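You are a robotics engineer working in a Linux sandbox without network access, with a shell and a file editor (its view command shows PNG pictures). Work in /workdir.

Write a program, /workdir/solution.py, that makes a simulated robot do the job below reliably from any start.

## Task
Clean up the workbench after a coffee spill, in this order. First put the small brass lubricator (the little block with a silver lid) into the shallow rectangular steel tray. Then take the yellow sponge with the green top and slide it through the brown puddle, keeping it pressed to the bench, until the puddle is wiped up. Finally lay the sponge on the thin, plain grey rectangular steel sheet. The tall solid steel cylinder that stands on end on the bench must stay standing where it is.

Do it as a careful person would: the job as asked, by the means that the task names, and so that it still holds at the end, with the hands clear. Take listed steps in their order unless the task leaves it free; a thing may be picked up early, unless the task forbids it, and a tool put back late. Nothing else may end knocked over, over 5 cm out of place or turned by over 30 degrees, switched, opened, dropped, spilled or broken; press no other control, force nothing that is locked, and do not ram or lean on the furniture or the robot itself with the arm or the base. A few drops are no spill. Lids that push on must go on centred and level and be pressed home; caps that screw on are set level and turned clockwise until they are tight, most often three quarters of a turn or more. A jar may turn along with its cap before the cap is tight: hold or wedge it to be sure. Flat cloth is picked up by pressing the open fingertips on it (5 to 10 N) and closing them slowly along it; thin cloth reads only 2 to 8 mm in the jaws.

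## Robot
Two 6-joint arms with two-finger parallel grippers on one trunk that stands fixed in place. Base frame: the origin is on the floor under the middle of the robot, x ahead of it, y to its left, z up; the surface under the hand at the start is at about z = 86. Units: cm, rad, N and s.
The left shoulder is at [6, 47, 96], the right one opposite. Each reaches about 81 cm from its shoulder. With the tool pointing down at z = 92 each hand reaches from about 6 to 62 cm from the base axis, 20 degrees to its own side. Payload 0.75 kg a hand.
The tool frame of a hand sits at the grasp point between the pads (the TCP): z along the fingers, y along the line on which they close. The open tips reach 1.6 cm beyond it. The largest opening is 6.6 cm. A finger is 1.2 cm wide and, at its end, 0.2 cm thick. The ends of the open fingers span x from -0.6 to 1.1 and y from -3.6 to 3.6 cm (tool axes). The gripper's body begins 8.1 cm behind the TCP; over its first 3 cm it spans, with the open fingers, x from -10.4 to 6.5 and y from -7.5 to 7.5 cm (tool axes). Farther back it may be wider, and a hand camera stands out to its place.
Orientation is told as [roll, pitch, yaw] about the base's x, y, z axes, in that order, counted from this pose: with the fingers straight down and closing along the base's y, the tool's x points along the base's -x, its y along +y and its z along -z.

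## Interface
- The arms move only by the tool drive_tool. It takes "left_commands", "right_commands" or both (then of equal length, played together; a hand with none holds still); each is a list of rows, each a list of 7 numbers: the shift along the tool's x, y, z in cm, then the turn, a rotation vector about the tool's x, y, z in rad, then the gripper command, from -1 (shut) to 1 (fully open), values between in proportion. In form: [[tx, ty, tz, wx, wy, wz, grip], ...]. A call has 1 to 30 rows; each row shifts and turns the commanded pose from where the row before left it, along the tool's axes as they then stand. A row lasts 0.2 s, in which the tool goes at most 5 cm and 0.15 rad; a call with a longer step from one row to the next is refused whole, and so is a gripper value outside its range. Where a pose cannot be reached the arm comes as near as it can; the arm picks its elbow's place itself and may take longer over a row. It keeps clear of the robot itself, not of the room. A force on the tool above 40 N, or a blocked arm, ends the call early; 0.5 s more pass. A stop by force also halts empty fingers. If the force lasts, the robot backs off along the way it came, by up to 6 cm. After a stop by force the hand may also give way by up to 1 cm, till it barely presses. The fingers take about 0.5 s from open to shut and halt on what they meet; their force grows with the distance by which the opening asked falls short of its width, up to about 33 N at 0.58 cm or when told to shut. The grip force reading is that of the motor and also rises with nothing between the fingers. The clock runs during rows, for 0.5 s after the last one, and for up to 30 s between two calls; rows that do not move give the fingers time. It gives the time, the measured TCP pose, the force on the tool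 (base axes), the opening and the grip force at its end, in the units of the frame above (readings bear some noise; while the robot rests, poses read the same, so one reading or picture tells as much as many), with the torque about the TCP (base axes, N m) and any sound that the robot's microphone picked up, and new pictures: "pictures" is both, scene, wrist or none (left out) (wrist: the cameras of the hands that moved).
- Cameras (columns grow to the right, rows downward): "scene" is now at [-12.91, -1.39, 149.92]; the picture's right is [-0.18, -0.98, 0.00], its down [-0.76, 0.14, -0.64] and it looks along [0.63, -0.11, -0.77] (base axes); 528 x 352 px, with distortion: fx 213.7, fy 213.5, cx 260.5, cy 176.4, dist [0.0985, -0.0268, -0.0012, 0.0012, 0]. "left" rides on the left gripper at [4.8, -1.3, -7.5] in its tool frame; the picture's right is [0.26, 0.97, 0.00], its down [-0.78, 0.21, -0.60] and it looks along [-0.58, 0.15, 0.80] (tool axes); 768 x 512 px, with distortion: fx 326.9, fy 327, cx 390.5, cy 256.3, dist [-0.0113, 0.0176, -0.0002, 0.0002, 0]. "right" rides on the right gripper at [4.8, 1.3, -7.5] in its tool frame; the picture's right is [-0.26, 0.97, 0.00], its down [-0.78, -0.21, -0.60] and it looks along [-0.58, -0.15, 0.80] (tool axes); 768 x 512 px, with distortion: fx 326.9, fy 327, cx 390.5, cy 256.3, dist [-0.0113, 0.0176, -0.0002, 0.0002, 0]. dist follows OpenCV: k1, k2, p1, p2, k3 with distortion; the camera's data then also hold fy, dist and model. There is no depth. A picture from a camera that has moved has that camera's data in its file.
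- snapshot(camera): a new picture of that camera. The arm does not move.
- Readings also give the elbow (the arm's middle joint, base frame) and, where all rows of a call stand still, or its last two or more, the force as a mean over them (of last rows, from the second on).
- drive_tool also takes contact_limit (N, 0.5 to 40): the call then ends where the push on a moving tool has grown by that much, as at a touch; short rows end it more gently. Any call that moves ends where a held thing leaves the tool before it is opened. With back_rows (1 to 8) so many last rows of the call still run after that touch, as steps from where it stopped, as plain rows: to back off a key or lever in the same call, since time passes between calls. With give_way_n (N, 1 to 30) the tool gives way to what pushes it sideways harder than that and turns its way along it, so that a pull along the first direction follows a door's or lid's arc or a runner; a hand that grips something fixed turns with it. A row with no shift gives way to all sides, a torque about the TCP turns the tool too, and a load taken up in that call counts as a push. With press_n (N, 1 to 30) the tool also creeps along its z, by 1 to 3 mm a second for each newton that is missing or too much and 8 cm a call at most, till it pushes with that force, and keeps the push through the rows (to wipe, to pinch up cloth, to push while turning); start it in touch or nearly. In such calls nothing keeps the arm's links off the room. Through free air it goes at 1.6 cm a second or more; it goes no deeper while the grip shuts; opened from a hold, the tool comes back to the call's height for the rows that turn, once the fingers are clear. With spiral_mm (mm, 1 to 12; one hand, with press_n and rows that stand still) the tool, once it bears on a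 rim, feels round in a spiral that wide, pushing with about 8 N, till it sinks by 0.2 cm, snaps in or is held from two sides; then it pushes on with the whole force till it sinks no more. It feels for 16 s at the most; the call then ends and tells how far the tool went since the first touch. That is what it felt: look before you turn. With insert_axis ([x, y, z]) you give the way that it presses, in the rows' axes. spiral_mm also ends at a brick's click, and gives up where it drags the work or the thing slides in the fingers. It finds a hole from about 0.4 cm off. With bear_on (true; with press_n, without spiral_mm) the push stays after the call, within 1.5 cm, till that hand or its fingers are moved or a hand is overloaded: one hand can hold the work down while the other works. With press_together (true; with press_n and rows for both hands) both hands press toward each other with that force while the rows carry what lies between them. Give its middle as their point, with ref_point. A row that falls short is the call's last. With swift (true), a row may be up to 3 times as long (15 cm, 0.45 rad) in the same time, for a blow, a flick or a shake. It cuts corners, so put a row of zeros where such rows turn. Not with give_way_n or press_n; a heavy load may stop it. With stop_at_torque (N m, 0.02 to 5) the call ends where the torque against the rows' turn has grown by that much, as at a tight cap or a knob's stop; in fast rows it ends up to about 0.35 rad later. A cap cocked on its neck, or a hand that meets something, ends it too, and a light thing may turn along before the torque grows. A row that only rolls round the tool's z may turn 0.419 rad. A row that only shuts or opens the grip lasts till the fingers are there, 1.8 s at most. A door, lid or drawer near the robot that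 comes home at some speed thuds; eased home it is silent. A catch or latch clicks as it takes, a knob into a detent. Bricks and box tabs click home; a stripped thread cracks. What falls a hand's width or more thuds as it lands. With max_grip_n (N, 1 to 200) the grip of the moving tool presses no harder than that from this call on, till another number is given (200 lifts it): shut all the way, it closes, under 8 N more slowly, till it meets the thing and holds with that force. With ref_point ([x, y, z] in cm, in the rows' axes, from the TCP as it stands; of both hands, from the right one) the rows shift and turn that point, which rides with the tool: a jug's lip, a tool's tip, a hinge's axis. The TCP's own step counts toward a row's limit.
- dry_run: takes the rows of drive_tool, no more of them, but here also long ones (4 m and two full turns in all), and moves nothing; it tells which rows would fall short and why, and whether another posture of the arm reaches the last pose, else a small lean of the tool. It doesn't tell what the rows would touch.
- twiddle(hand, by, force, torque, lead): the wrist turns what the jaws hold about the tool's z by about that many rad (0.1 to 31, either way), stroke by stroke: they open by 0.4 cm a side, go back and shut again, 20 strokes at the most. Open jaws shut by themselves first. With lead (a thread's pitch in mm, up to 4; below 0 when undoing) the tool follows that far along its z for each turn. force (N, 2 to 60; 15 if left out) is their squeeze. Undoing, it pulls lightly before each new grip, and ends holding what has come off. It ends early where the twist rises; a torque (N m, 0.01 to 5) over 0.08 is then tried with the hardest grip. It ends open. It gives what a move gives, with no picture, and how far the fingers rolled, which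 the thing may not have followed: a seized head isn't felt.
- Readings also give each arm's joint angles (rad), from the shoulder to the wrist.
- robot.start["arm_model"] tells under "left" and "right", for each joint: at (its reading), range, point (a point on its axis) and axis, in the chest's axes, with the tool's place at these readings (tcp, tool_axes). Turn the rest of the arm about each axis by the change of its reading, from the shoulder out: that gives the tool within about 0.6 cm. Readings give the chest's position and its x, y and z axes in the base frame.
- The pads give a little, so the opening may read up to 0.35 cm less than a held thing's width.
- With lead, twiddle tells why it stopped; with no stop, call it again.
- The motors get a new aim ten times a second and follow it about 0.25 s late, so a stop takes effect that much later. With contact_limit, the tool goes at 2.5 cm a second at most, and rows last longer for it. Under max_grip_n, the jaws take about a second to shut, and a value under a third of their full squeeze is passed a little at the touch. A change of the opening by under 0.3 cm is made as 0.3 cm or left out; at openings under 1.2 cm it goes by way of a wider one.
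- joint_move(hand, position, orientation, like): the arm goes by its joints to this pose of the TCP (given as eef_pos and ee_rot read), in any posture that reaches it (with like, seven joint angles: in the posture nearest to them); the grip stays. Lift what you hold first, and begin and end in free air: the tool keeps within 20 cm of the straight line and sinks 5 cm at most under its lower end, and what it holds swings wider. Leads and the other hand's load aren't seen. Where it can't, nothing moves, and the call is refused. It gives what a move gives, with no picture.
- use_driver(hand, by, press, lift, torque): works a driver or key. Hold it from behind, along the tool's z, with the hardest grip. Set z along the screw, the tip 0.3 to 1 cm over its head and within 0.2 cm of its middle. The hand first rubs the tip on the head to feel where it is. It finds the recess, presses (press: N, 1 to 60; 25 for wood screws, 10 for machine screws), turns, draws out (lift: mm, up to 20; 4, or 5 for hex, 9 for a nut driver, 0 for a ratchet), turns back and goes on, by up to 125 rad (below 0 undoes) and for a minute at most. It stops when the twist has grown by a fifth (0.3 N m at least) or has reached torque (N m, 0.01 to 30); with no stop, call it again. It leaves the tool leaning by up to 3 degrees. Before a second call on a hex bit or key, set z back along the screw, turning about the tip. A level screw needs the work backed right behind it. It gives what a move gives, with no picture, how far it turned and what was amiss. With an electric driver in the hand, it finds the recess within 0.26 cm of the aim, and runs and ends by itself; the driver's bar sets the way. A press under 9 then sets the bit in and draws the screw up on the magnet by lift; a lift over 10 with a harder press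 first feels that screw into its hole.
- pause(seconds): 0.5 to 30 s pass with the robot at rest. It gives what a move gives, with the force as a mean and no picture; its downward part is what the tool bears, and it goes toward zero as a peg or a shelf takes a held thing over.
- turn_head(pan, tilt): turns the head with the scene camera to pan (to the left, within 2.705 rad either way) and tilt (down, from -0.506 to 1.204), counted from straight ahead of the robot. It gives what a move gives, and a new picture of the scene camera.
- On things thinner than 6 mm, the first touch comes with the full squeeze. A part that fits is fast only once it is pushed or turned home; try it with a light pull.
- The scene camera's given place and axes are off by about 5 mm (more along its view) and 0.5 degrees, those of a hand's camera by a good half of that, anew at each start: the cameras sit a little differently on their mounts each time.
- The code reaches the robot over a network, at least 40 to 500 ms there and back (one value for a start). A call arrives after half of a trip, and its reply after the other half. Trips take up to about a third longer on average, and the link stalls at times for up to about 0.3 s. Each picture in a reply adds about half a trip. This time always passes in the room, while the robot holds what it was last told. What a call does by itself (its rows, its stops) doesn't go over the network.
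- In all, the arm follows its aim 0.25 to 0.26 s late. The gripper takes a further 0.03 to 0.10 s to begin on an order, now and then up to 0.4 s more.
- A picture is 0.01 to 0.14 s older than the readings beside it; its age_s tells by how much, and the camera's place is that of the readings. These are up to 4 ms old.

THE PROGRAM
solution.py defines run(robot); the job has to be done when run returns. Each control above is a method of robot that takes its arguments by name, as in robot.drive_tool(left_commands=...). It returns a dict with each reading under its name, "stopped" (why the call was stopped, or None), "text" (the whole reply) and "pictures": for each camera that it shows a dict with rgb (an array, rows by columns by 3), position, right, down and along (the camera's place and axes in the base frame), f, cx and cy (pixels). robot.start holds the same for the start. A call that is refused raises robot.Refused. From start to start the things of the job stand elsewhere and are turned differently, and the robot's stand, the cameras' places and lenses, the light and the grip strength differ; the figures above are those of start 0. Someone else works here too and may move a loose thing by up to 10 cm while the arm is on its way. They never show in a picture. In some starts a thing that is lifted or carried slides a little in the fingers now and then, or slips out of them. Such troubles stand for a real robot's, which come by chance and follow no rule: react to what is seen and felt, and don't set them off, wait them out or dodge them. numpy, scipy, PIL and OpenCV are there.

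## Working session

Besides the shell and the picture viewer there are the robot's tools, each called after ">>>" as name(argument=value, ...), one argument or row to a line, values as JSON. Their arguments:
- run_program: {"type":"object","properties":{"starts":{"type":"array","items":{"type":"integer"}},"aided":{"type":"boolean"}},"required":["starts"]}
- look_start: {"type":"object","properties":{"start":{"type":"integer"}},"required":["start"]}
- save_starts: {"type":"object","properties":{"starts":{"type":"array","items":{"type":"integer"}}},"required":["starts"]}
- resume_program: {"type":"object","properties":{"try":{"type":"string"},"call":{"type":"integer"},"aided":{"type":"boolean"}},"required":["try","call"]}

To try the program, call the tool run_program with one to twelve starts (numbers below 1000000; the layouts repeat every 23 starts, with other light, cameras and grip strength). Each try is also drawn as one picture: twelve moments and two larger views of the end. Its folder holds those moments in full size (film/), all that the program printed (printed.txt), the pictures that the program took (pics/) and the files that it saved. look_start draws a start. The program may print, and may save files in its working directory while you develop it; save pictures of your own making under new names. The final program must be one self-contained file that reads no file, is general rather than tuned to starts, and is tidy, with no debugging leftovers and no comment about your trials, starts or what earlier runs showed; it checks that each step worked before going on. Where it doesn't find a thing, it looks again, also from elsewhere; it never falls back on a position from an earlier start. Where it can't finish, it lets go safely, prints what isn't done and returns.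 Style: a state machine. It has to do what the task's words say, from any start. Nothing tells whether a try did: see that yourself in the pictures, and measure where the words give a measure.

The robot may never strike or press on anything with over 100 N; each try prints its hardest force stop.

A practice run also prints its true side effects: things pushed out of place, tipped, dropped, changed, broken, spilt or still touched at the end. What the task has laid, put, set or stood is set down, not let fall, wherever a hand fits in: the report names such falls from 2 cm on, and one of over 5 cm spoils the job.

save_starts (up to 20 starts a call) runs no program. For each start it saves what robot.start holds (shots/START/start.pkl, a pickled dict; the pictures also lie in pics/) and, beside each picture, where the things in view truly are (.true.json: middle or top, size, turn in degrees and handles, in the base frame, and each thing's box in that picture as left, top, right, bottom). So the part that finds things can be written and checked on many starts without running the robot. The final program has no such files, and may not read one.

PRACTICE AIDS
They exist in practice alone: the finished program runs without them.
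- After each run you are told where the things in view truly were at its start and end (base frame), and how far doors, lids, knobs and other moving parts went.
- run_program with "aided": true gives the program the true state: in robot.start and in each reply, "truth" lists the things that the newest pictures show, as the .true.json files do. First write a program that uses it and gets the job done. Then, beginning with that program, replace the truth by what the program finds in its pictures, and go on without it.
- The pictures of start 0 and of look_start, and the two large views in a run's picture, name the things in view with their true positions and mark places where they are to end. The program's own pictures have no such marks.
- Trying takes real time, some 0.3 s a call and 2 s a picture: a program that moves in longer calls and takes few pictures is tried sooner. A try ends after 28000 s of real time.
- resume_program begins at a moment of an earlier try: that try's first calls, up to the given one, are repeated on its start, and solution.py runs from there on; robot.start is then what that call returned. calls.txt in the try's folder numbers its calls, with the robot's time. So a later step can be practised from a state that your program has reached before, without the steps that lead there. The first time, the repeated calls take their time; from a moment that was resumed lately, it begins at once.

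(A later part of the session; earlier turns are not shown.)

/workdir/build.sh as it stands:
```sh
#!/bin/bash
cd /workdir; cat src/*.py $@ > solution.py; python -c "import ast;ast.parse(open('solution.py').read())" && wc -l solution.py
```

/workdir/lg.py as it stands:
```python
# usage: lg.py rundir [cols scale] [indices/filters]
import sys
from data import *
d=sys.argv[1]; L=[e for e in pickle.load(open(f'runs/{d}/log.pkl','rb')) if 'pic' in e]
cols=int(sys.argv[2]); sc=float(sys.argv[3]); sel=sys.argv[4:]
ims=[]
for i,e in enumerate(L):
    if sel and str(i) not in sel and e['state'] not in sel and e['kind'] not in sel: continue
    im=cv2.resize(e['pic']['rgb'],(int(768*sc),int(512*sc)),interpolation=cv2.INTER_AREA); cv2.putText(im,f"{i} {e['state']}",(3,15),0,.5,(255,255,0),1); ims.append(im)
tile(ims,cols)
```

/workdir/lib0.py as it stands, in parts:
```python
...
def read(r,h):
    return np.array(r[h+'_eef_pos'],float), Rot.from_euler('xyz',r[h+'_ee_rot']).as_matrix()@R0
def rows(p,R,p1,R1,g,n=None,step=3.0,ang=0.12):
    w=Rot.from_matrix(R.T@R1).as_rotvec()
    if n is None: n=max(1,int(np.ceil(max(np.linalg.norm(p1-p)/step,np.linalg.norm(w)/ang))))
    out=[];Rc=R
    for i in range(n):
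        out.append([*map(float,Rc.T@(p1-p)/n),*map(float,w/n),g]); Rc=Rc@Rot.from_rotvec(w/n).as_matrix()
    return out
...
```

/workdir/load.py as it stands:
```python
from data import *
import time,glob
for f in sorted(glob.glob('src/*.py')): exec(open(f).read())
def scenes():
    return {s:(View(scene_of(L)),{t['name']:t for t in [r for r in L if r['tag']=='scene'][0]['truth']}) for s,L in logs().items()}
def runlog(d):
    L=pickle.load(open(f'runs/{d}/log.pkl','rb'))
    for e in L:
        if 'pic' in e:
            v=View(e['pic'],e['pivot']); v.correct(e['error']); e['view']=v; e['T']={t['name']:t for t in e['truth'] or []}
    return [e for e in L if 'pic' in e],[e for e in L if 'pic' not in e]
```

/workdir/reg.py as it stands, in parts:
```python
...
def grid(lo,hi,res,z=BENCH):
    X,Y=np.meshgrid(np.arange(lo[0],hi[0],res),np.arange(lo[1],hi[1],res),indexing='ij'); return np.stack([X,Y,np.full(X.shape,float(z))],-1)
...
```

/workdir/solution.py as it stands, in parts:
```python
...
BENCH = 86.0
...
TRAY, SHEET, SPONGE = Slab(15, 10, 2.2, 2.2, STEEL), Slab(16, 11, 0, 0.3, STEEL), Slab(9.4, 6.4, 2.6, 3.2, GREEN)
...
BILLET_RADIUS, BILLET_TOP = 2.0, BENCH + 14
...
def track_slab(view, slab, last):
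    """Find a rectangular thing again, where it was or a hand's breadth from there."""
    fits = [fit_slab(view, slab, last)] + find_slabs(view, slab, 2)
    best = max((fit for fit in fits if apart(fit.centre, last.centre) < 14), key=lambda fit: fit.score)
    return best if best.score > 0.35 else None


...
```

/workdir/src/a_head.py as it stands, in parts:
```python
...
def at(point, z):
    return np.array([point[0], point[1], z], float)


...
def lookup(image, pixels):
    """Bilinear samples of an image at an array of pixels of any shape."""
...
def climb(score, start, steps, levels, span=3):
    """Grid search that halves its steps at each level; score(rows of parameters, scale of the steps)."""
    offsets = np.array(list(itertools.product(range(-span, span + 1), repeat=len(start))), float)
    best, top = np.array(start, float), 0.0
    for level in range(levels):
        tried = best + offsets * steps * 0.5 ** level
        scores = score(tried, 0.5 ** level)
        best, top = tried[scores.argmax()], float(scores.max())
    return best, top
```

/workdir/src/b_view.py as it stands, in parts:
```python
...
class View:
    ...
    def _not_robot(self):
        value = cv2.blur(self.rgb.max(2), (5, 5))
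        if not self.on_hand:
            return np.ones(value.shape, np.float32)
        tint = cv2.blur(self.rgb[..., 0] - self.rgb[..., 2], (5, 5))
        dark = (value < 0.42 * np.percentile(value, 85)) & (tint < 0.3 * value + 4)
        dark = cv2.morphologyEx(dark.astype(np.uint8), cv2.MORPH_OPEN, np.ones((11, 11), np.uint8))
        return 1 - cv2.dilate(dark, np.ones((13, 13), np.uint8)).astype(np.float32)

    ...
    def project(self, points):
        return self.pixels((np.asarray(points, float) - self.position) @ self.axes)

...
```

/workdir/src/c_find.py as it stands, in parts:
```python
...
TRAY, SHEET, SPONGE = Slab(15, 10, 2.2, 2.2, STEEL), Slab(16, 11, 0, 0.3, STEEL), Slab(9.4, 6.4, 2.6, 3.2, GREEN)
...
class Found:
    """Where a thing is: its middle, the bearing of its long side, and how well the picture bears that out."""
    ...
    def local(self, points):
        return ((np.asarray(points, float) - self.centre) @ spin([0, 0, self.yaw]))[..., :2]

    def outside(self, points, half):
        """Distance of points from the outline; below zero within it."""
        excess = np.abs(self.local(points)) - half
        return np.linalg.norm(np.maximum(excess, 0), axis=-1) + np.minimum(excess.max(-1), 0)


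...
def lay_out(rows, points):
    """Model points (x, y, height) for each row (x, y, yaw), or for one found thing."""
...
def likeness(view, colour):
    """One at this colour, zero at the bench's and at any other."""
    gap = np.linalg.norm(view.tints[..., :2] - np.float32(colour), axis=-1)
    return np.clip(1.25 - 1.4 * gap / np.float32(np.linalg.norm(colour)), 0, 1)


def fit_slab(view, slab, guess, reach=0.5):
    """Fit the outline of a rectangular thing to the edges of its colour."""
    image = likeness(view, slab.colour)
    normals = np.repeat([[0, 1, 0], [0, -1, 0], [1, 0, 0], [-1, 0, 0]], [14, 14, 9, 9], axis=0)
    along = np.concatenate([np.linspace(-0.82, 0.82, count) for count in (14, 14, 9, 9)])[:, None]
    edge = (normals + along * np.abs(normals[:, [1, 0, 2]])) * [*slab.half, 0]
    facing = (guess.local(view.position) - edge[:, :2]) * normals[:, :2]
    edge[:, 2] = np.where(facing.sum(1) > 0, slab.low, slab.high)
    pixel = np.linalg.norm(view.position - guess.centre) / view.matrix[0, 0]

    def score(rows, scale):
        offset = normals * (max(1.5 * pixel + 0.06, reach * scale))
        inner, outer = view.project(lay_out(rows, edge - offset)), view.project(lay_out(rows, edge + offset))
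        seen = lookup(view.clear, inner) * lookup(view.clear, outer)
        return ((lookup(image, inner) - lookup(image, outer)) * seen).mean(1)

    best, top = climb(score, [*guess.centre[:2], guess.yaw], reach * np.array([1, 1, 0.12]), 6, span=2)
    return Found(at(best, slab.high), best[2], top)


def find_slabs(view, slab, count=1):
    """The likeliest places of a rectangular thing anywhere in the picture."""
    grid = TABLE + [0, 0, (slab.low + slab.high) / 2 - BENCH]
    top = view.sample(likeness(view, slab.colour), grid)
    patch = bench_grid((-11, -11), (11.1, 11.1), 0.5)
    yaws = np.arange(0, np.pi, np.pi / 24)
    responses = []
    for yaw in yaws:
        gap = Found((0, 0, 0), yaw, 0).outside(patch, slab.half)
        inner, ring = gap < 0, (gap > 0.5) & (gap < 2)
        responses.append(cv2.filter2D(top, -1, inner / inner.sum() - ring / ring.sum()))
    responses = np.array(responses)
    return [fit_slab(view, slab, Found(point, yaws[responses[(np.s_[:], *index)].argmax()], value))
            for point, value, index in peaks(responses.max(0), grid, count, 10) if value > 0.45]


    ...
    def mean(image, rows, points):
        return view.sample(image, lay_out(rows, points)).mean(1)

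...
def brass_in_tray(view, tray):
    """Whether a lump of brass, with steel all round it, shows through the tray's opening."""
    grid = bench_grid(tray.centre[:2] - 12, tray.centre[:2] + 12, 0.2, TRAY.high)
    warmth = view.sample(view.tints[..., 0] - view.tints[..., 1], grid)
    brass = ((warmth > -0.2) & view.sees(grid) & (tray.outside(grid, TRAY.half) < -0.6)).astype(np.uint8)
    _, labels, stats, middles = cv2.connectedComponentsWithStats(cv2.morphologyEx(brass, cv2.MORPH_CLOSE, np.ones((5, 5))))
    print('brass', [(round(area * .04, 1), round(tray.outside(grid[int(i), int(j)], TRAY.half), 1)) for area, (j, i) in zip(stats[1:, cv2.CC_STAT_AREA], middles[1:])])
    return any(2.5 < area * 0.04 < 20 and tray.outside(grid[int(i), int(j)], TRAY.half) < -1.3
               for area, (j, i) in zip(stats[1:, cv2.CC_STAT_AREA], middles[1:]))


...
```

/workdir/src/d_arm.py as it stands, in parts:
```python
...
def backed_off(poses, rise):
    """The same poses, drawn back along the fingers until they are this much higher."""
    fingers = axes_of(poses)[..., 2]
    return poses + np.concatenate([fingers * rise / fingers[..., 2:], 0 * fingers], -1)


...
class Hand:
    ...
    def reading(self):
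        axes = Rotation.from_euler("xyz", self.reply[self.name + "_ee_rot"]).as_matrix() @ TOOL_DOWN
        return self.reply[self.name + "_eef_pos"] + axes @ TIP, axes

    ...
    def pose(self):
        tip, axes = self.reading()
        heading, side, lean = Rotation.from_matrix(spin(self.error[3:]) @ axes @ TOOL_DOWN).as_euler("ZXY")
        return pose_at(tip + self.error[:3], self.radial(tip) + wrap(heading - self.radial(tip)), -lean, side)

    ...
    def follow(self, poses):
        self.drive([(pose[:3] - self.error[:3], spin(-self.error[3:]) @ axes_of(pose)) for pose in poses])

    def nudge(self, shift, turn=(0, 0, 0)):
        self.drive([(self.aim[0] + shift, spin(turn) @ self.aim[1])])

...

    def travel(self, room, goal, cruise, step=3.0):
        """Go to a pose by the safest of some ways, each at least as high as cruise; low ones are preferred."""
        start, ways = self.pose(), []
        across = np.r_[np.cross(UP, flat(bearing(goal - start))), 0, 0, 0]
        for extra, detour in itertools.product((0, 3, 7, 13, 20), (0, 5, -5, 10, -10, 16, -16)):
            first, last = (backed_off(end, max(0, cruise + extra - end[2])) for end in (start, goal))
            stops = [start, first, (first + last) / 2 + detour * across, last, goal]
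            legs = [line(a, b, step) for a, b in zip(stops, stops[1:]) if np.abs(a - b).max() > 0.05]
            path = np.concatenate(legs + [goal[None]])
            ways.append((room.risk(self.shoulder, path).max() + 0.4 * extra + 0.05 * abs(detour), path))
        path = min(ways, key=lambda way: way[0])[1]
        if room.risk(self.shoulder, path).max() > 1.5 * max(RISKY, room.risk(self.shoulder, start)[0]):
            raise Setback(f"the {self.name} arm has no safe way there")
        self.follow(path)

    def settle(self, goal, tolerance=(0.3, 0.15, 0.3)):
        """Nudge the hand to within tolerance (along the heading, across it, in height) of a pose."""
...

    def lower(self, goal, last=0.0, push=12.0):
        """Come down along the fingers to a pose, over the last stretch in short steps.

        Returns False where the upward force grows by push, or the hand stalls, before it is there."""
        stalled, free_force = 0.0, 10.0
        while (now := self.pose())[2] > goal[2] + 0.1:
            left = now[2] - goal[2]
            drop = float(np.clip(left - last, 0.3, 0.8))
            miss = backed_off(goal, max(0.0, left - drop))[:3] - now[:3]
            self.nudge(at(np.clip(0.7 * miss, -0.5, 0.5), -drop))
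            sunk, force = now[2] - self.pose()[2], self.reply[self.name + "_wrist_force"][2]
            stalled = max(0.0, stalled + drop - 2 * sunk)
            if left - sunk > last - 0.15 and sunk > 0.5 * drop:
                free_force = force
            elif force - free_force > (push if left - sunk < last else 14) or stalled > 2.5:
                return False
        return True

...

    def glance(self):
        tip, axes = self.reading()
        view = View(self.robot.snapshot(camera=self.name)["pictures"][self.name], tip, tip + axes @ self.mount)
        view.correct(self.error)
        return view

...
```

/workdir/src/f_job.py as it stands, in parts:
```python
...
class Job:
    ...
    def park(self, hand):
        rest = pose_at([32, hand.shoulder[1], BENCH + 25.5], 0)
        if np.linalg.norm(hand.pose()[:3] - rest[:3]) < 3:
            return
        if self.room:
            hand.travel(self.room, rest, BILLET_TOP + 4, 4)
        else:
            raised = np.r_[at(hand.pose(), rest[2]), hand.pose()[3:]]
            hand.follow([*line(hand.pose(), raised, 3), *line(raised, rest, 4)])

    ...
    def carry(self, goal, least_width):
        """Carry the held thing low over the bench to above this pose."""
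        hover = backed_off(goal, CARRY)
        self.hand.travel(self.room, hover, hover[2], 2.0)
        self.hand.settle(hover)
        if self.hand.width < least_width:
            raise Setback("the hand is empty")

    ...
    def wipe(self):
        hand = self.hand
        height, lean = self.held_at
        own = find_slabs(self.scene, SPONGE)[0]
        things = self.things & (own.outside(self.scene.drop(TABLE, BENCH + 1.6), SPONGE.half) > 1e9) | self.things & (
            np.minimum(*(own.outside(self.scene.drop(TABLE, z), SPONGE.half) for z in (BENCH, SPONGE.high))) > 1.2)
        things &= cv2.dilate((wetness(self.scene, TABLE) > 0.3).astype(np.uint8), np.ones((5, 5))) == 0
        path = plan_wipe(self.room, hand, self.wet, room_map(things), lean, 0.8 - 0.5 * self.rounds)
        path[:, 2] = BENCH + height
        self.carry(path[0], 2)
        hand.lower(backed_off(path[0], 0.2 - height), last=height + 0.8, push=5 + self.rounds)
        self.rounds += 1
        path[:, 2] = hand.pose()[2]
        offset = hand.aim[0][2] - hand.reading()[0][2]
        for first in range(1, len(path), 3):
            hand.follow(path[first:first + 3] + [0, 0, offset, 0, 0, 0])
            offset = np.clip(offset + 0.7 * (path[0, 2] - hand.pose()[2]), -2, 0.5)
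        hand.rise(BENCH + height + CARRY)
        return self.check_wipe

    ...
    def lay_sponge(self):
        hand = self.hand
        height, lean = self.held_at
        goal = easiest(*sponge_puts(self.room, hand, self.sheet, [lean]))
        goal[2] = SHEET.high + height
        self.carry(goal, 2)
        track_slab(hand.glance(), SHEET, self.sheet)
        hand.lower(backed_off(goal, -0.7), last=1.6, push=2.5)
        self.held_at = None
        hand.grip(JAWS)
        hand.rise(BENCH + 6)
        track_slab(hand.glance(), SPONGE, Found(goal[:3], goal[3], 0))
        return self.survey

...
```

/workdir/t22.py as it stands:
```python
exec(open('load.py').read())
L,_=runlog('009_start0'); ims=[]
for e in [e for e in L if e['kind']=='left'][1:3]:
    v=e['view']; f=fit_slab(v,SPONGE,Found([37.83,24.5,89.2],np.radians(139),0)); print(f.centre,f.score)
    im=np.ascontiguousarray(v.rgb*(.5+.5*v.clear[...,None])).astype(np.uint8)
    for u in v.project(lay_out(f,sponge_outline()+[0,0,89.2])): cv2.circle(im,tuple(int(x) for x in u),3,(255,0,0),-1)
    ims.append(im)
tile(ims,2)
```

View /workdir/v/m1.png

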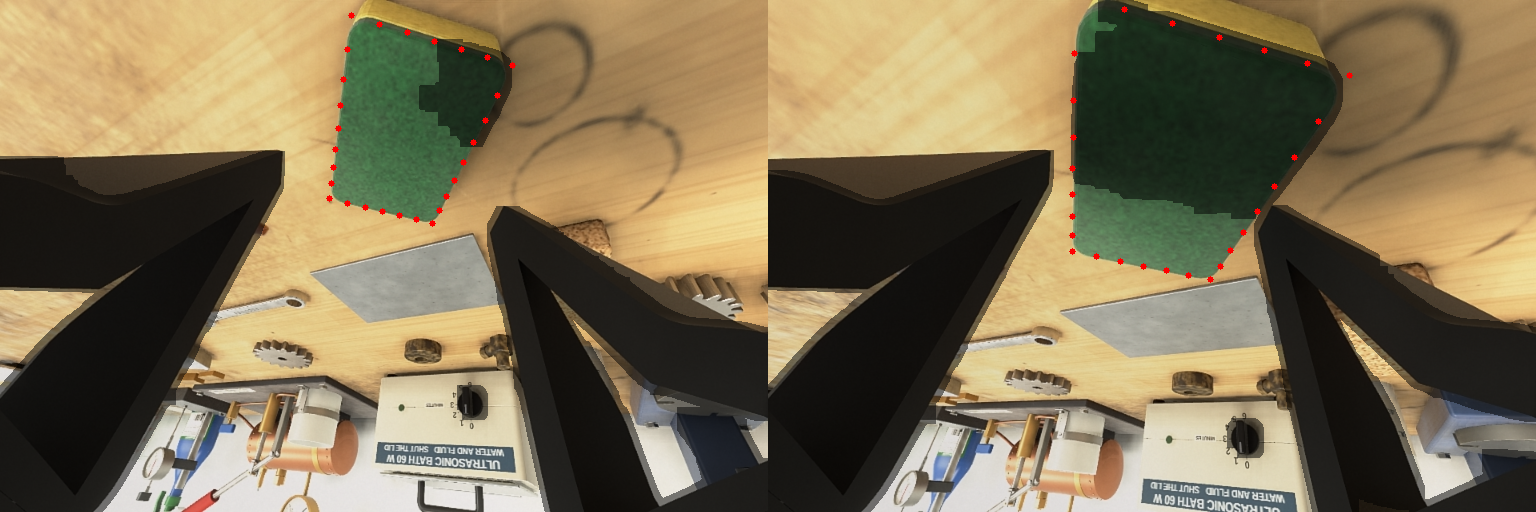

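```bash
cd /workdir && python - <<'E'
p='/workdir/src/b_view.py'; s=open(p).read()
s=s.replace('''        tint = cv2.blur(self.rgb[..., 0] - self.rgb[..., 2], (5, 5))
        dark = (value < 0.42 * np.percentile(value, 85)) & (tint < 0.3 * value + 4)
''','''        red, green, blue = np.moveaxis(cv2.blur(self.rgb, (5, 5)), -1, 0)
        grey = (red - blue < 0.3 * value + 4) & (green - np.maximum(red, blue) < 0.12 * value + 2)
        dark = grey & (value < 0.42 * np.percentile(value, 85))
''')
open(p,'w').write(s)
p='/workdir/src/c_find.py'; s=open(p).read()
i=s.index('def fit_slab'); j=s.index('def find_slabs')
s=s[:i]+'''def fit_slab(view, slab, guess):
    """Fit the outline of a rectangular thing to the edges of its colour; from close by, its height as well."""
    image = likeness(view, slab.colour)
    normals = np.repeat([[0, 1, 0], [0, -1, 0], [1, 0, 0], [-1, 0, 0]], [14, 14, 9, 9], axis=0)
    along = np.concatenate([np.linspace(-0.78, 0.78, count) for count in (14, 14, 9, 9)])[:, None]
    edge = (normals + along * np.abs(normals[:, [1, 0, 2]])) * [*slab.half, 0]
    facing = (guess.local(view.position) - edge[:, :2]) * normals[:, :2]
    edge[:, 2] = np.where(facing.sum(1) > 0, slab.low, slab.high)
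    pixel = np.linalg.norm(view.position - guess.centre) / view.matrix[0, 0]
    sight = (guess.centre - view.position) / (guess.centre - view.position)[2]

    def contrast(rows, width):
        inner, outer = (view.project(lay_out(rows, edge + way * normals) + rows[:, 3:, None] * sight)
                        for way in (-width, width))
        seen = lookup(view.clear, inner) * lookup(view.clear, outer)
        return (lookup(image, inner) - lookup(image, outer)) * seen, seen

    steps = np.array([0.5, 0.5, 0.06, 0.4 if view.height < 20 else 0])
    best, _ = climb(lambda rows, scale: contrast(rows, max(1.5 * pixel, 0.5 * scale))[0].mean(1),
                    [*guess.centre[:2], guess.yaw, 0], steps, 6, span=2)
    edges, seen = contrast(best[None], 1.5 * pixel + 0.1)
    return Found(at(best, slab.high) + best[3] * sight, best[2], edges.sum() / max(seen.sum(), 0.6 * seen.size))


'''+s[j:]
s=s.replace('''    print('brass', [(round(area * .04, 1), round(tray.outside(grid[int(i), int(j)], TRAY.half), 1)) for area, (j, i) in zip(stats[1:, cv2.CC_STAT_AREA], middles[1:])])
''','')
open(p,'w').write(s)
p='/workdir/src/a_head.py'; s=open(p).read()
s=s.replace("offsets = np.array(list(itertools.product(range(-span, span + 1), repeat=len(start))), float)","offsets = np.unique(list(itertools.product(range(-span, span + 1), repeat=len(start))) * (np.asarray(steps) != 0), axis=0)" if False else "offsets = np.array(list(itertools.product(range(-span, span + 1), repeat=len(start))), float)")
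open(p,'w').write(s)
E
sed -i 's/lay_out(f,sponge_outline()+\[0,0,89.2\])/lay_out(f,sponge_outline()+[0,0,f.centre[2]])/' t22.py; python t22.py; ./build.sh z_dev.py
```

```text
[37.97 24.4  89.06] 0.95599764585495
[37.94 24.45 89.12] 0.7930098176002502
1144 solution.py
```

>>> run_program(
  starts=[0],
  aided=true,
)

```text
start 0: the program ran to its end; ended at 142 s after 100 calls; force stops 0; side effects: none; picture: runs/010_start0/film.png
truly, at the start (base frame, cm): brass lubricator middle [39.1, -15.4, 87.5], turned 62.0 degrees; steel parts tray middle [55.6, -27.6, 87.1], turned -18.0 degrees; sponge middle [38.0, 23.9, 87.6]; steel tender panel middle [54.1, 16.4, 86.1], turned -90.0 degrees; steel billet middle [34.6, -42.6, 93.0], turned -75.0 degrees; 15 mm spanner middle [52.0, -4.5, 86.4], turned -88.0 degrees; new change gear middle [65.0, -10.0, 86.6], turned -90.0 degrees; sanding block middle [55.5, 29.5, 87.5], turned -2.0 degrees; top tool chest drawer middle [41.6, -29.0, 66.5], slid to 0.0 (shut 0.0, open 37.5); mesh rig crank middle [61.0, -44.1, 90.0], turned to 0.0 degrees (shut 0.0, open 360.0)
truly, at the end (base frame, cm): brass lubricator middle [54.8, -27.3, 87.9], turned 112.0 degrees; steel parts tray middle [55.6, -27.6, 87.1], turned -18.0 degrees; sponge middle [50.5, 17.7, 87.9]; steel tender panel middle [54.1, 16.4, 86.1], turned -90.0 degrees; steel billet middle [34.6, -42.6, 93.0], turned -75.0 degrees; hammer middle [51.5, 66.0, 87.6], turned -88.0 degrees; mesh rig crank middle [61.0, -44.1, 90.0], turned to 0.0 degrees (shut 0.0, open 360.0); sanding block middle [55.5, 29.5, 87.5], turned -2.0 degrees; bronze bush middle [63.0, 47.0, 88.2], slid to 0.0 (shut 0.0, open 1.3); gear with a started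 bush middle [63.0, 47.0, 87.0], turned -90.0 degrees; bronze bush middle [63.0, 38.0, 88.2], slid to 0.0 (shut 0.0, open 1.3); gear with a started bush middle [63.0, 38.0, 87.0], turned -90.0 degrees; spoke's cross strip middle [63.0, 59.0, 86.4], turned to 0.0 degrees (shut 0.0, open 360.0); spoke with an unset rivet middle [63.0, 59.0, 86.5], turned -85.0 degrees
truly, parts that move: top tool chest drawer slides from 0 (shut) to 375 (open) mm: 0 at the start, 0 to 0 on the way, 0 at the end; mesh rig crank turns from 0 (shut) to 360 (open) degrees: 0 at the start, 0 to 0 on the way, 0 at the end; bronze bush slides from 0 (shut) to 13 (open) mm: 0 at the start, 0 to 0 on the way, 0 at the end; spoke's cross strip turns from 0 (shut) to 360 (open) degrees: 0 at the start, 0 to 0 on the way, 0 at the end; second tool chest drawer slides from 0 (shut) to 375 (open) mm: 0 at the start, 0 to 0 on the way, 0 at the end; pump ram slides from 0 (shut) to 32 (open) mm: 0 at the start, 0 to 0 on the way, 0 at the end; test pump lever turns from 0 (shut) to 40 (open) degrees: -0 at the start, -0 to -0 on the way, -0 at the end; let-off valve turns from 0 (shut) to 90 (open) degrees: 0 at the start, 0 to 0 on the way, 0 at the end
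survey find_block take_block put_block survey take_sponge wipe check_wipe lay_sponge survey t=141
```

```bash
cd /workdir && sed -n '50,$p' runs/010_start0/dev.txt | cut -c1-150; python lg.py 010_start0 3 .6 9 10 11 12 13 14 15
```

```text
   matched [37.86 24.48 87.4  -0.71  0.3   0.  ]
  #37 t=57.8 l n=7 p=[35.38 25.1  97.64] F=[12.2, -8.9, 2.4] w=6.6 gf=0.1  
  look left pose [35.57 25.85 95.71 -0.73  0.28 -0.03] err [ 0.13  0.93 -0.29] [ 3.86  1.25 -0.69] [(16, 25), (122, 163)] 1.7s
   track_slab (array([37.98, 24.41, 89.06]), 139, 0.95)
   matched [37.98 24.41 87.4  -0.71  0.3   0.  ]
  #39 t=60.2 l n=3 p=[37.17 24.11 92.78] F=[3.2, -0.1, 6.0] w=6.6 gf=0.1  
  #40 t=61.1 l n=1 p=[37.08 24.16 92.29] F=[1.4, 1.0, 5.4] w=6.6 gf=0.1  
  look left pose [37.23 24.75 90.38 -0.71  0.31 -0.01] err [ 0.04  0.76 -0.28] [ 3.52  1.66 -1.15] [(0, 6), (31, 48), (123, 211)] 2.0s
   track_slab (array([37.93, 24.44, 89.16]), 139, 0.81)
  #42 t=63.5 l n=1 p=[37.06 24.38 92.1 ] F=[4.1, -1.6, 4.1] w=6.6 gf=0.0  
  #43 t=64.6 l n=1 p=[37.02 24.46 92.05] F=[3.8, -2.0, 1.1] w=6.6 gf=0.1  
  #44 t=65.5 l n=1 p=[37.29 24.3  91.68] F=[2.1, -0.3, 5.8] w=6.6 gf=0.0  
  #45 t=66.4 l n=1 p=[37.42 24.2  90.96] F=[3.3, -1.2, 5.7] w=6.6 gf=0.0  
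  #46 t=67.4 l n=1 p=[37.5  24.06 90.08] F=[2.4, -1.2, 7.0] w=6.6 gf=0.2  
  #47 t=68.3 l n=1 p=[37.65 23.95 89.42] F=[-0.2, 0.7, 5.9] w=6.6 gf=0.1  
  #48 t=72.4 l n=7 p=[37.63 23.81 89.33] F=[-3.1, 0.7, 3.1] w=4.33 gf=5.6  
  #49 t=74.6 l n=3 p=[36.21 24.73 92.72] F=[-0.4, -0.6, -8.0] w=4.33 gf=4.8  
== wipe #49 t=75
   plan_wipe 57
  #50 t=78.8 l n=14 p=[29.91  3.48 93.83] F=[-7.8, 15.7, -3.2] w=4.07 gf=6.1  
  #51 t=79.7 l n=1 p=[29.87  3.42 93.5 ] F=[-8.4, 13.1, -1.2] w=4.07 gf=5.6  
  #52 t=80.6 l n=1 p=[30.05  3.15 92.64] F=[-8.9, 13.2, 0.2] w=4.07 gf=5.2  
  #53 t=81.6 l n=1 p=[30.21  2.89 91.95] F=[-7.7, 9.5, -0.1] w=4.07 gf=5.3  
  #54 t=82.5 l n=1 p=[30.37  2.66 91.07] F=[-7.3, 11.4, 0.0] w=4.07 gf=5.3  
  #55 t=83.5 l n=1 p=[30.48  2.43 90.56] F=[-4.0, 7.1, 4.0] w=4.07 gf=5.4  
  #56 t=84.6 l n=1 p=[30.58  2.34 90.39] F=[-1.4, 4.7, 2.8] w=4.07 gf=5.5  
  #57 t=85.5 l n=1 p=[30.55  2.18 90.28] F=[2.6, -2.6, 5.7] w=4.07 gf=6.1  
  #58 t=86.5 l n=1 p=[30.42  2.19 90.05] F=[2.6, -3.0, 6.7] w=4.07 gf=5.1  
  #59 t=87.4 l n=1 p=[30.41  2.21 89.74] F=[2.2, -3.3, 6.6] w=4.07 gf=5.8  
  #60 t=88.3 l n=1 p=[30.44  2.16 89.54] F=[2.3, -2.5, 7.8] w=4.07 gf=5.9  
  #61 t=89.3 l n=1 p=[30.48  2.1  89.35] F=[0.5, -3.1, 8.9] w=4.09 gf=6.0  
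  #62 t=90.6 l n=3 p=[32.56  2.78 89.09] F=[-13.4, 12.8, 2.9] w=4.09 gf=6.7  
  #63 t=91.9 l n=3 p=[35.45  3.86 89.15] F=[-13.2, 11.5, 2.5] w=4.09 gf=6.4  
  #64 t=93.3 l n=3 p=[38.21  4.94 89.22] F=[-15.2, 12.4, 2.3] w=4.09 gf=6.0  
  #65 t=94.6 l n=3 p=[41.13  6.09 89.32] F=[-14.9, 11.2, 1.0] w=4.09 gf=6.1  
  #66 t=95.9 l n=3 p=[43.88  6.93 89.28] F=[-17.3, 12.2, 1.3] w=4.09 gf=6.1  
  #67 t=97.3 l n=3 p=[45.42  6.16 89.35] F=[-15.6, 16.8, 0.1] w=4.09 gf=6.4  
  #68 t=98.6 l n=3 p=[45.23  5.13 89.11] F=[15.0, -8.4, 7.1] w=4.09 gf=6.5  
  #69 t=99.9 l n=3 p=[42.61  3.98 88.96] F=[17.8, -12.3, 5.6] w=4.09 gf=6.8  
  #70 t=101.3 l n=3 p=[39.73  2.91 89.04] F=[16.5, -12.9, 3.8] w=4.09 gf=6.6  
  #71 t=102.6 l n=3 p=[36.85  1.79 89.05] F=[14.9, -12.8, 4.3] w=4.09 gf=6.4  
  #72 t=104.0 l n=3 p=[33.85  0.66 89.18] F=[13.5, -15.6, 2.5] w=4.09 gf=5.7  
  #73 t=105.3 l n=3 p=[31.47  0.65 89.24] F=[11.2, -17.1, 1.4] w=4.09 gf=5.6  
  #74 t=106.6 l n=3 p=[29.85  3.25 89.34] F=[7.4, -16.8, 1.2] w=4.09 gf=6.0  
  #75 t=108.0 l n=3 p=[31.03  4.94 89.35] F=[-2.7, 1.0, -3.2] w=4.09 gf=5.6  
  #76 t=109.3 l n=3 p=[33.99  6.33 90.07] F=[-11.5, 14.0, -1.5] w=4.07 gf=5.4  
  #77 t=110.6 l n=3 p=[36.61  7.3  89.71] F=[-12.3, 11.5, -0.8] w=4.07 gf=5.6  
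  #78 t=112.0 l n=3 p=[39.38  8.19 89.56] F=[-13.1, 10.8, -0.3] w=4.07 gf=6.1  
  #79 t=113.3 l n=3 p=[42.21  9.16 89.49] F=[-15.7, 11.4, 1.4] w=4.07 gf=6.3  
  #80 t=114.4 l n=2 p=[43.5   9.65 89.44] F=[-16.0, 10.4, 0.1] w=4.09 gf=6.5  
  #81 t=115.8 l n=3 p=[42.67 10.74 91.88] F=[-1.4, 0.9, -9.6] w=4.07 gf=5.8  
== check_wipe #81 t=116
  #82 t=118.7 l n=11 p=[53.48 17.4  93.87] F=[-21.6, 9.7, -4.4] w=4.07 gf=5.6  
  #83 t=119.7 l n=1 p=[53.77 17.66 93.84] F=[-23.7, 10.2, -4.5] w=4.07 gf=5.4  
   remains None
== lay_sponge #84 t=121
  #85 t=122.0 l n=1 p=[53.82 17.65 93.87] F=[-8.2, 4.7, -1.1] w=4.07 gf=5.2  
   track_slab None
  #87 t=123.5 l n=1 p=[53.85 17.43 93.56] F=[6.2, -1.8, 6.2] w=4.07 gf=5.7  
  #88 t=124.4 l n=1 p=[53.94 17.39 92.85] F=[5.4, -1.2, 6.5] w=4.07 gf=5.5  
  #89 t=125.3 l n=1 p=[53.76 17.13 92.09] F=[4.4, -2.2, 6.7] w=4.07 gf=5.3  
  #90 t=126.3 l n=1 p=[53.8  16.99 91.35] F=[5.5, -1.7, 6.2] w=4.07 gf=5.3  
  #91 t=127.2 l n=1 p=[53.87 16.85 90.52] F=[5.3, -1.5, 5.2] w=4.07 gf=4.9  
  #92 t=128.1 l n=1 p=[53.75 16.62 90.25] F=[2.8, 0.2, 5.2] w=4.07 gf=5.5  
  #93 t=129.1 l n=1 p=[53.85 16.53 90.02] F=[4.3, -0.9, 6.3] w=4.07 gf=5.5  
  #94 t=130.0 l n=1 p=[53.85 16.42 89.86] F=[4.2, -0.6, 7.0] w=4.09 gf=5.9  
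  #95 t=130.9 l n=1 p=[53.88 16.4  89.67] F=[7.7, -1.9, 9.6] w=4.09 gf=6.1  
  #96 t=133.3 l n=7 p=[53.7  16.34 89.2 ] F=[4.5, -1.3, 6.3] w=6.6 gf=0.6  
  #97 t=134.8 l n=4 p=[53.27 17.58 91.61] F=[-2.9, 0.1, -8.5] w=6.6 gf=0.1  
   track_slab (array([53.2 , 17.08, 89.74]), 93, 0.57)
== survey #98 t=135
  #99 t=140.2 l n=21 p=[ 32.72  46.26 112.99] F=[13.0, -0.5, 7.5] w=6.6 gf=0.0  
   track_slab (array([ 54.94, -26.89,  88.2 ]), 163, 0.88)
   track_slab (array([53.64, 17.  , 86.3 ]), 90, 0.63)
   remains None
```

View /workdir/v/m1.png

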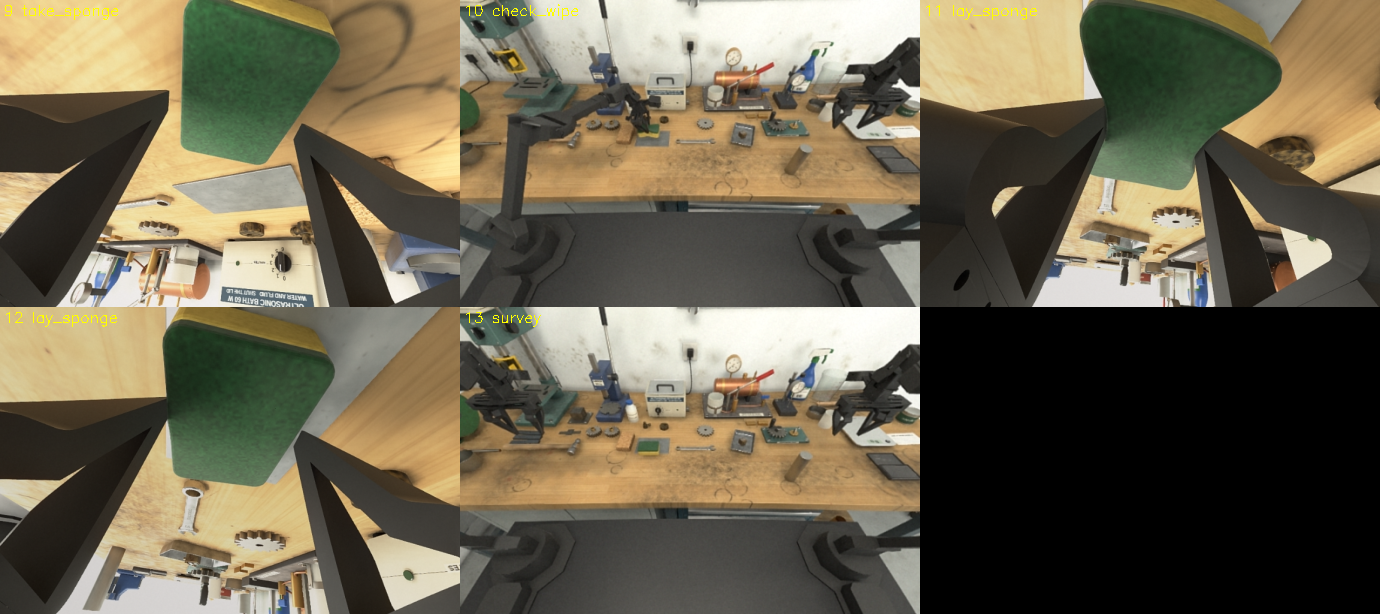

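View /workdir/runs/010_start0/film.png

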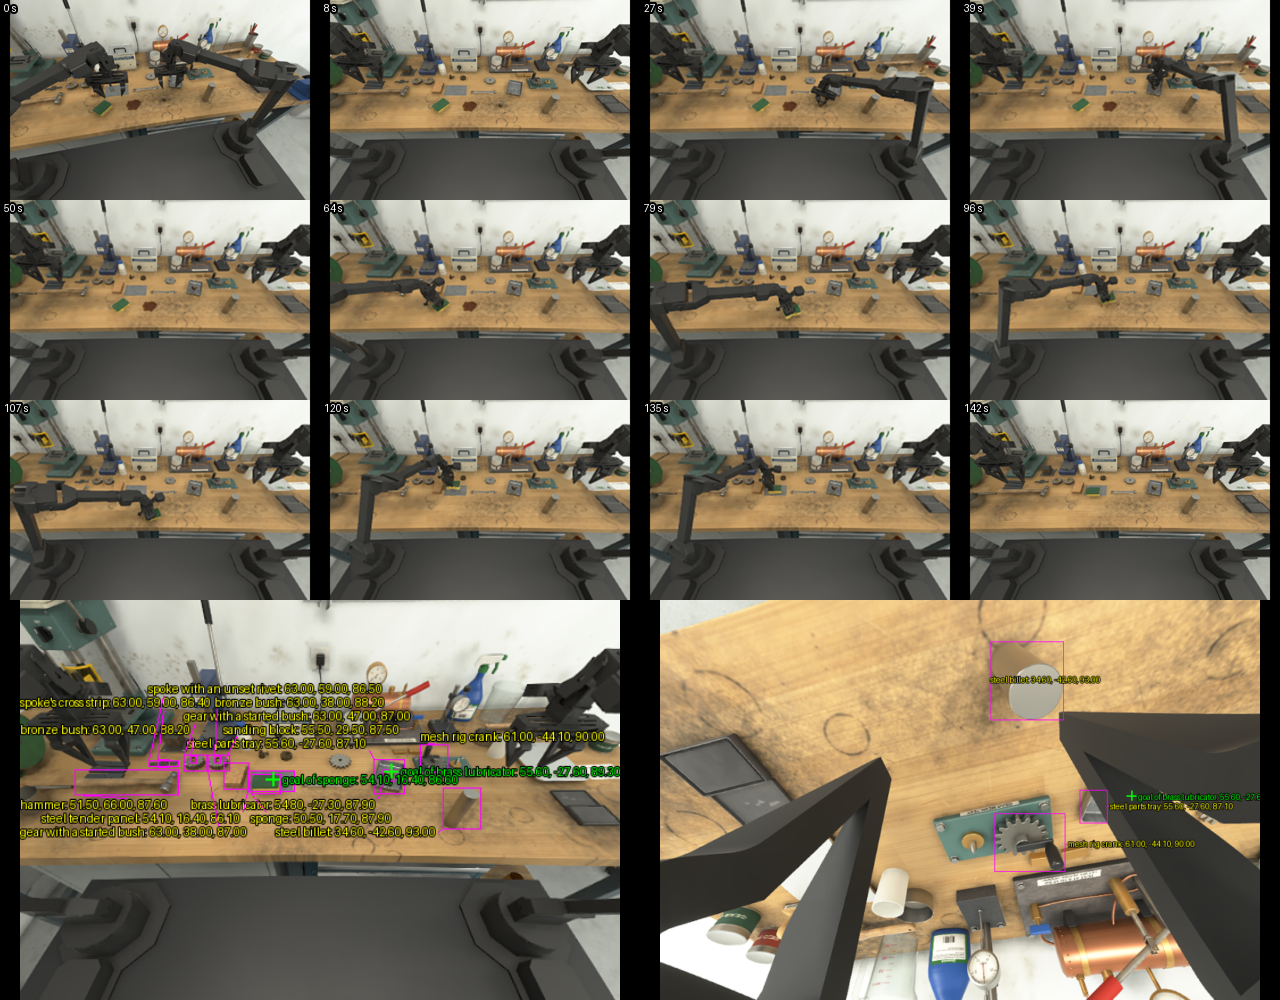

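```bash
cd /workdir && cp solution.py v/first_full.py && python - <<'E'
p='/workdir/src/d_arm.py'; s=open(p).read()
i=s.index('    def lower(self, goal'); j=s.index('    def glance(self')
s=s[:i]+'''    def step_along(self, track, rise):
        """One step up or down the line of the fingers through this pose; tells how far the hand really went."""
        now = self.pose()
        miss = backed_off(track, now[2] + rise - track[2])[:3] - now[:3]
        self.nudge(at(np.clip(0.7 * miss, -0.5, 0.5), rise))
        return abs(self.pose()[2] - now[2])

    def lower(self, goal, last=0.0, push=14.0):
        """Come down to a pose, over the last stretch in short steps.

        Returns False where the upward force grows by push in that stretch, or the hand stalls, before it is there."""
        stalled, friction = 0.0, 4.0
        while (left := self.pose()[2] - goal[2]) > 0.1:
            drop = float(np.clip(left - last, 0.3, 0.8))
            sunk = self.step_along(goal, -drop)
            force = self.reply[self.name + "_wrist_force"][2]
            stalled = max(0.0, stalled + drop - 2 * sunk)
            if left - sunk > last - 0.3 and sunk > 0.6 * drop:
                friction = max(friction, min(force, 9.0))
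            if force - friction > (push if left - sunk < last else 14) or stalled > 3.5:
                return False
        return True

    def rise(self, height):
        """Draw the hand back along its fingers until it is this high."""
        track = self.pose()
        for _ in range(12):
            left = height - self.pose()[2]
            if left < 0.3:
                return
            self.step_along(track, float(np.clip(left, 0.6, 1.3)))

    def glide(self, path):
        """Follow a path a few poses at a time and hold its height, which the soft joints would not do by themselves."""
        offset = self.aim[0][2] - self.reading()[0][2]
        for first in range(0, len(path), 3):
            stretch = path[first:first + 3]
            self.follow(stretch + [0, 0, offset, 0, 0, 0])
            offset = np.clip(offset + 0.7 * (stretch[-1, 2] - self.pose()[2]), -2.5, 2.5)

'''+s[j:]
s=s.replace('''    def travel(self, room, goal, cruise, step=3.0):
        """Go to a pose by the safest of some ways, each at least as high as cruise; low ones are preferred."""''','''    def route(self, room, goal, cruise, step):
        """The safest of some ways to a pose, each at least as high as cruise; low ones are preferred."""''')
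s=s.replace('''        self.follow(path)

    def settle''','''        return path

    def travel(self, room, goal, cruise):
        self.follow(self.route(room, goal, cruise, 3.5))

    def settle''')
open(p,'w').write(s)

p='/workdir/src/f_job.py'; s=open(p).read()
s=s.replace("hand.travel(self.room, rest, BILLET_TOP + 4, 4)","hand.travel(self.room, rest, BILLET_TOP + 4)")
s=s.replace('''        self.hand.travel(self.room, hover, hover[2], 2.0)
''','''        self.hand.rise(hover[2])
        self.hand.glide(self.hand.route(self.room, hover, hover[2] - 0.5, 2.0))
''')
i=s.index("        hand.lower(backed_off(path[0], 0.2"); j=s.index("        return self.check_wipe")
s=s[:i]+'''        depth = min(0.8 + 0.1 * self.rounds, height - 0.3)
        hand.lower(backed_off(path[0], -depth), last=depth + 0.7, push=6 + self.rounds)
        self.rounds += 1
        path[:, 2] = hand.pose()[2]
        hand.glide(path[1:])
'''+s[j:]
s=s.replace("        track_slab(hand.glance(), SHEET, self.sheet)\n","")
s=s.replace("        hand.rise(BENCH + 6)\n","        hand.rise(BENCH + 5.5)\n")
open(p,'w').write(s)
E
./build.sh z_dev.py
```

```text
1160 solution.py
```

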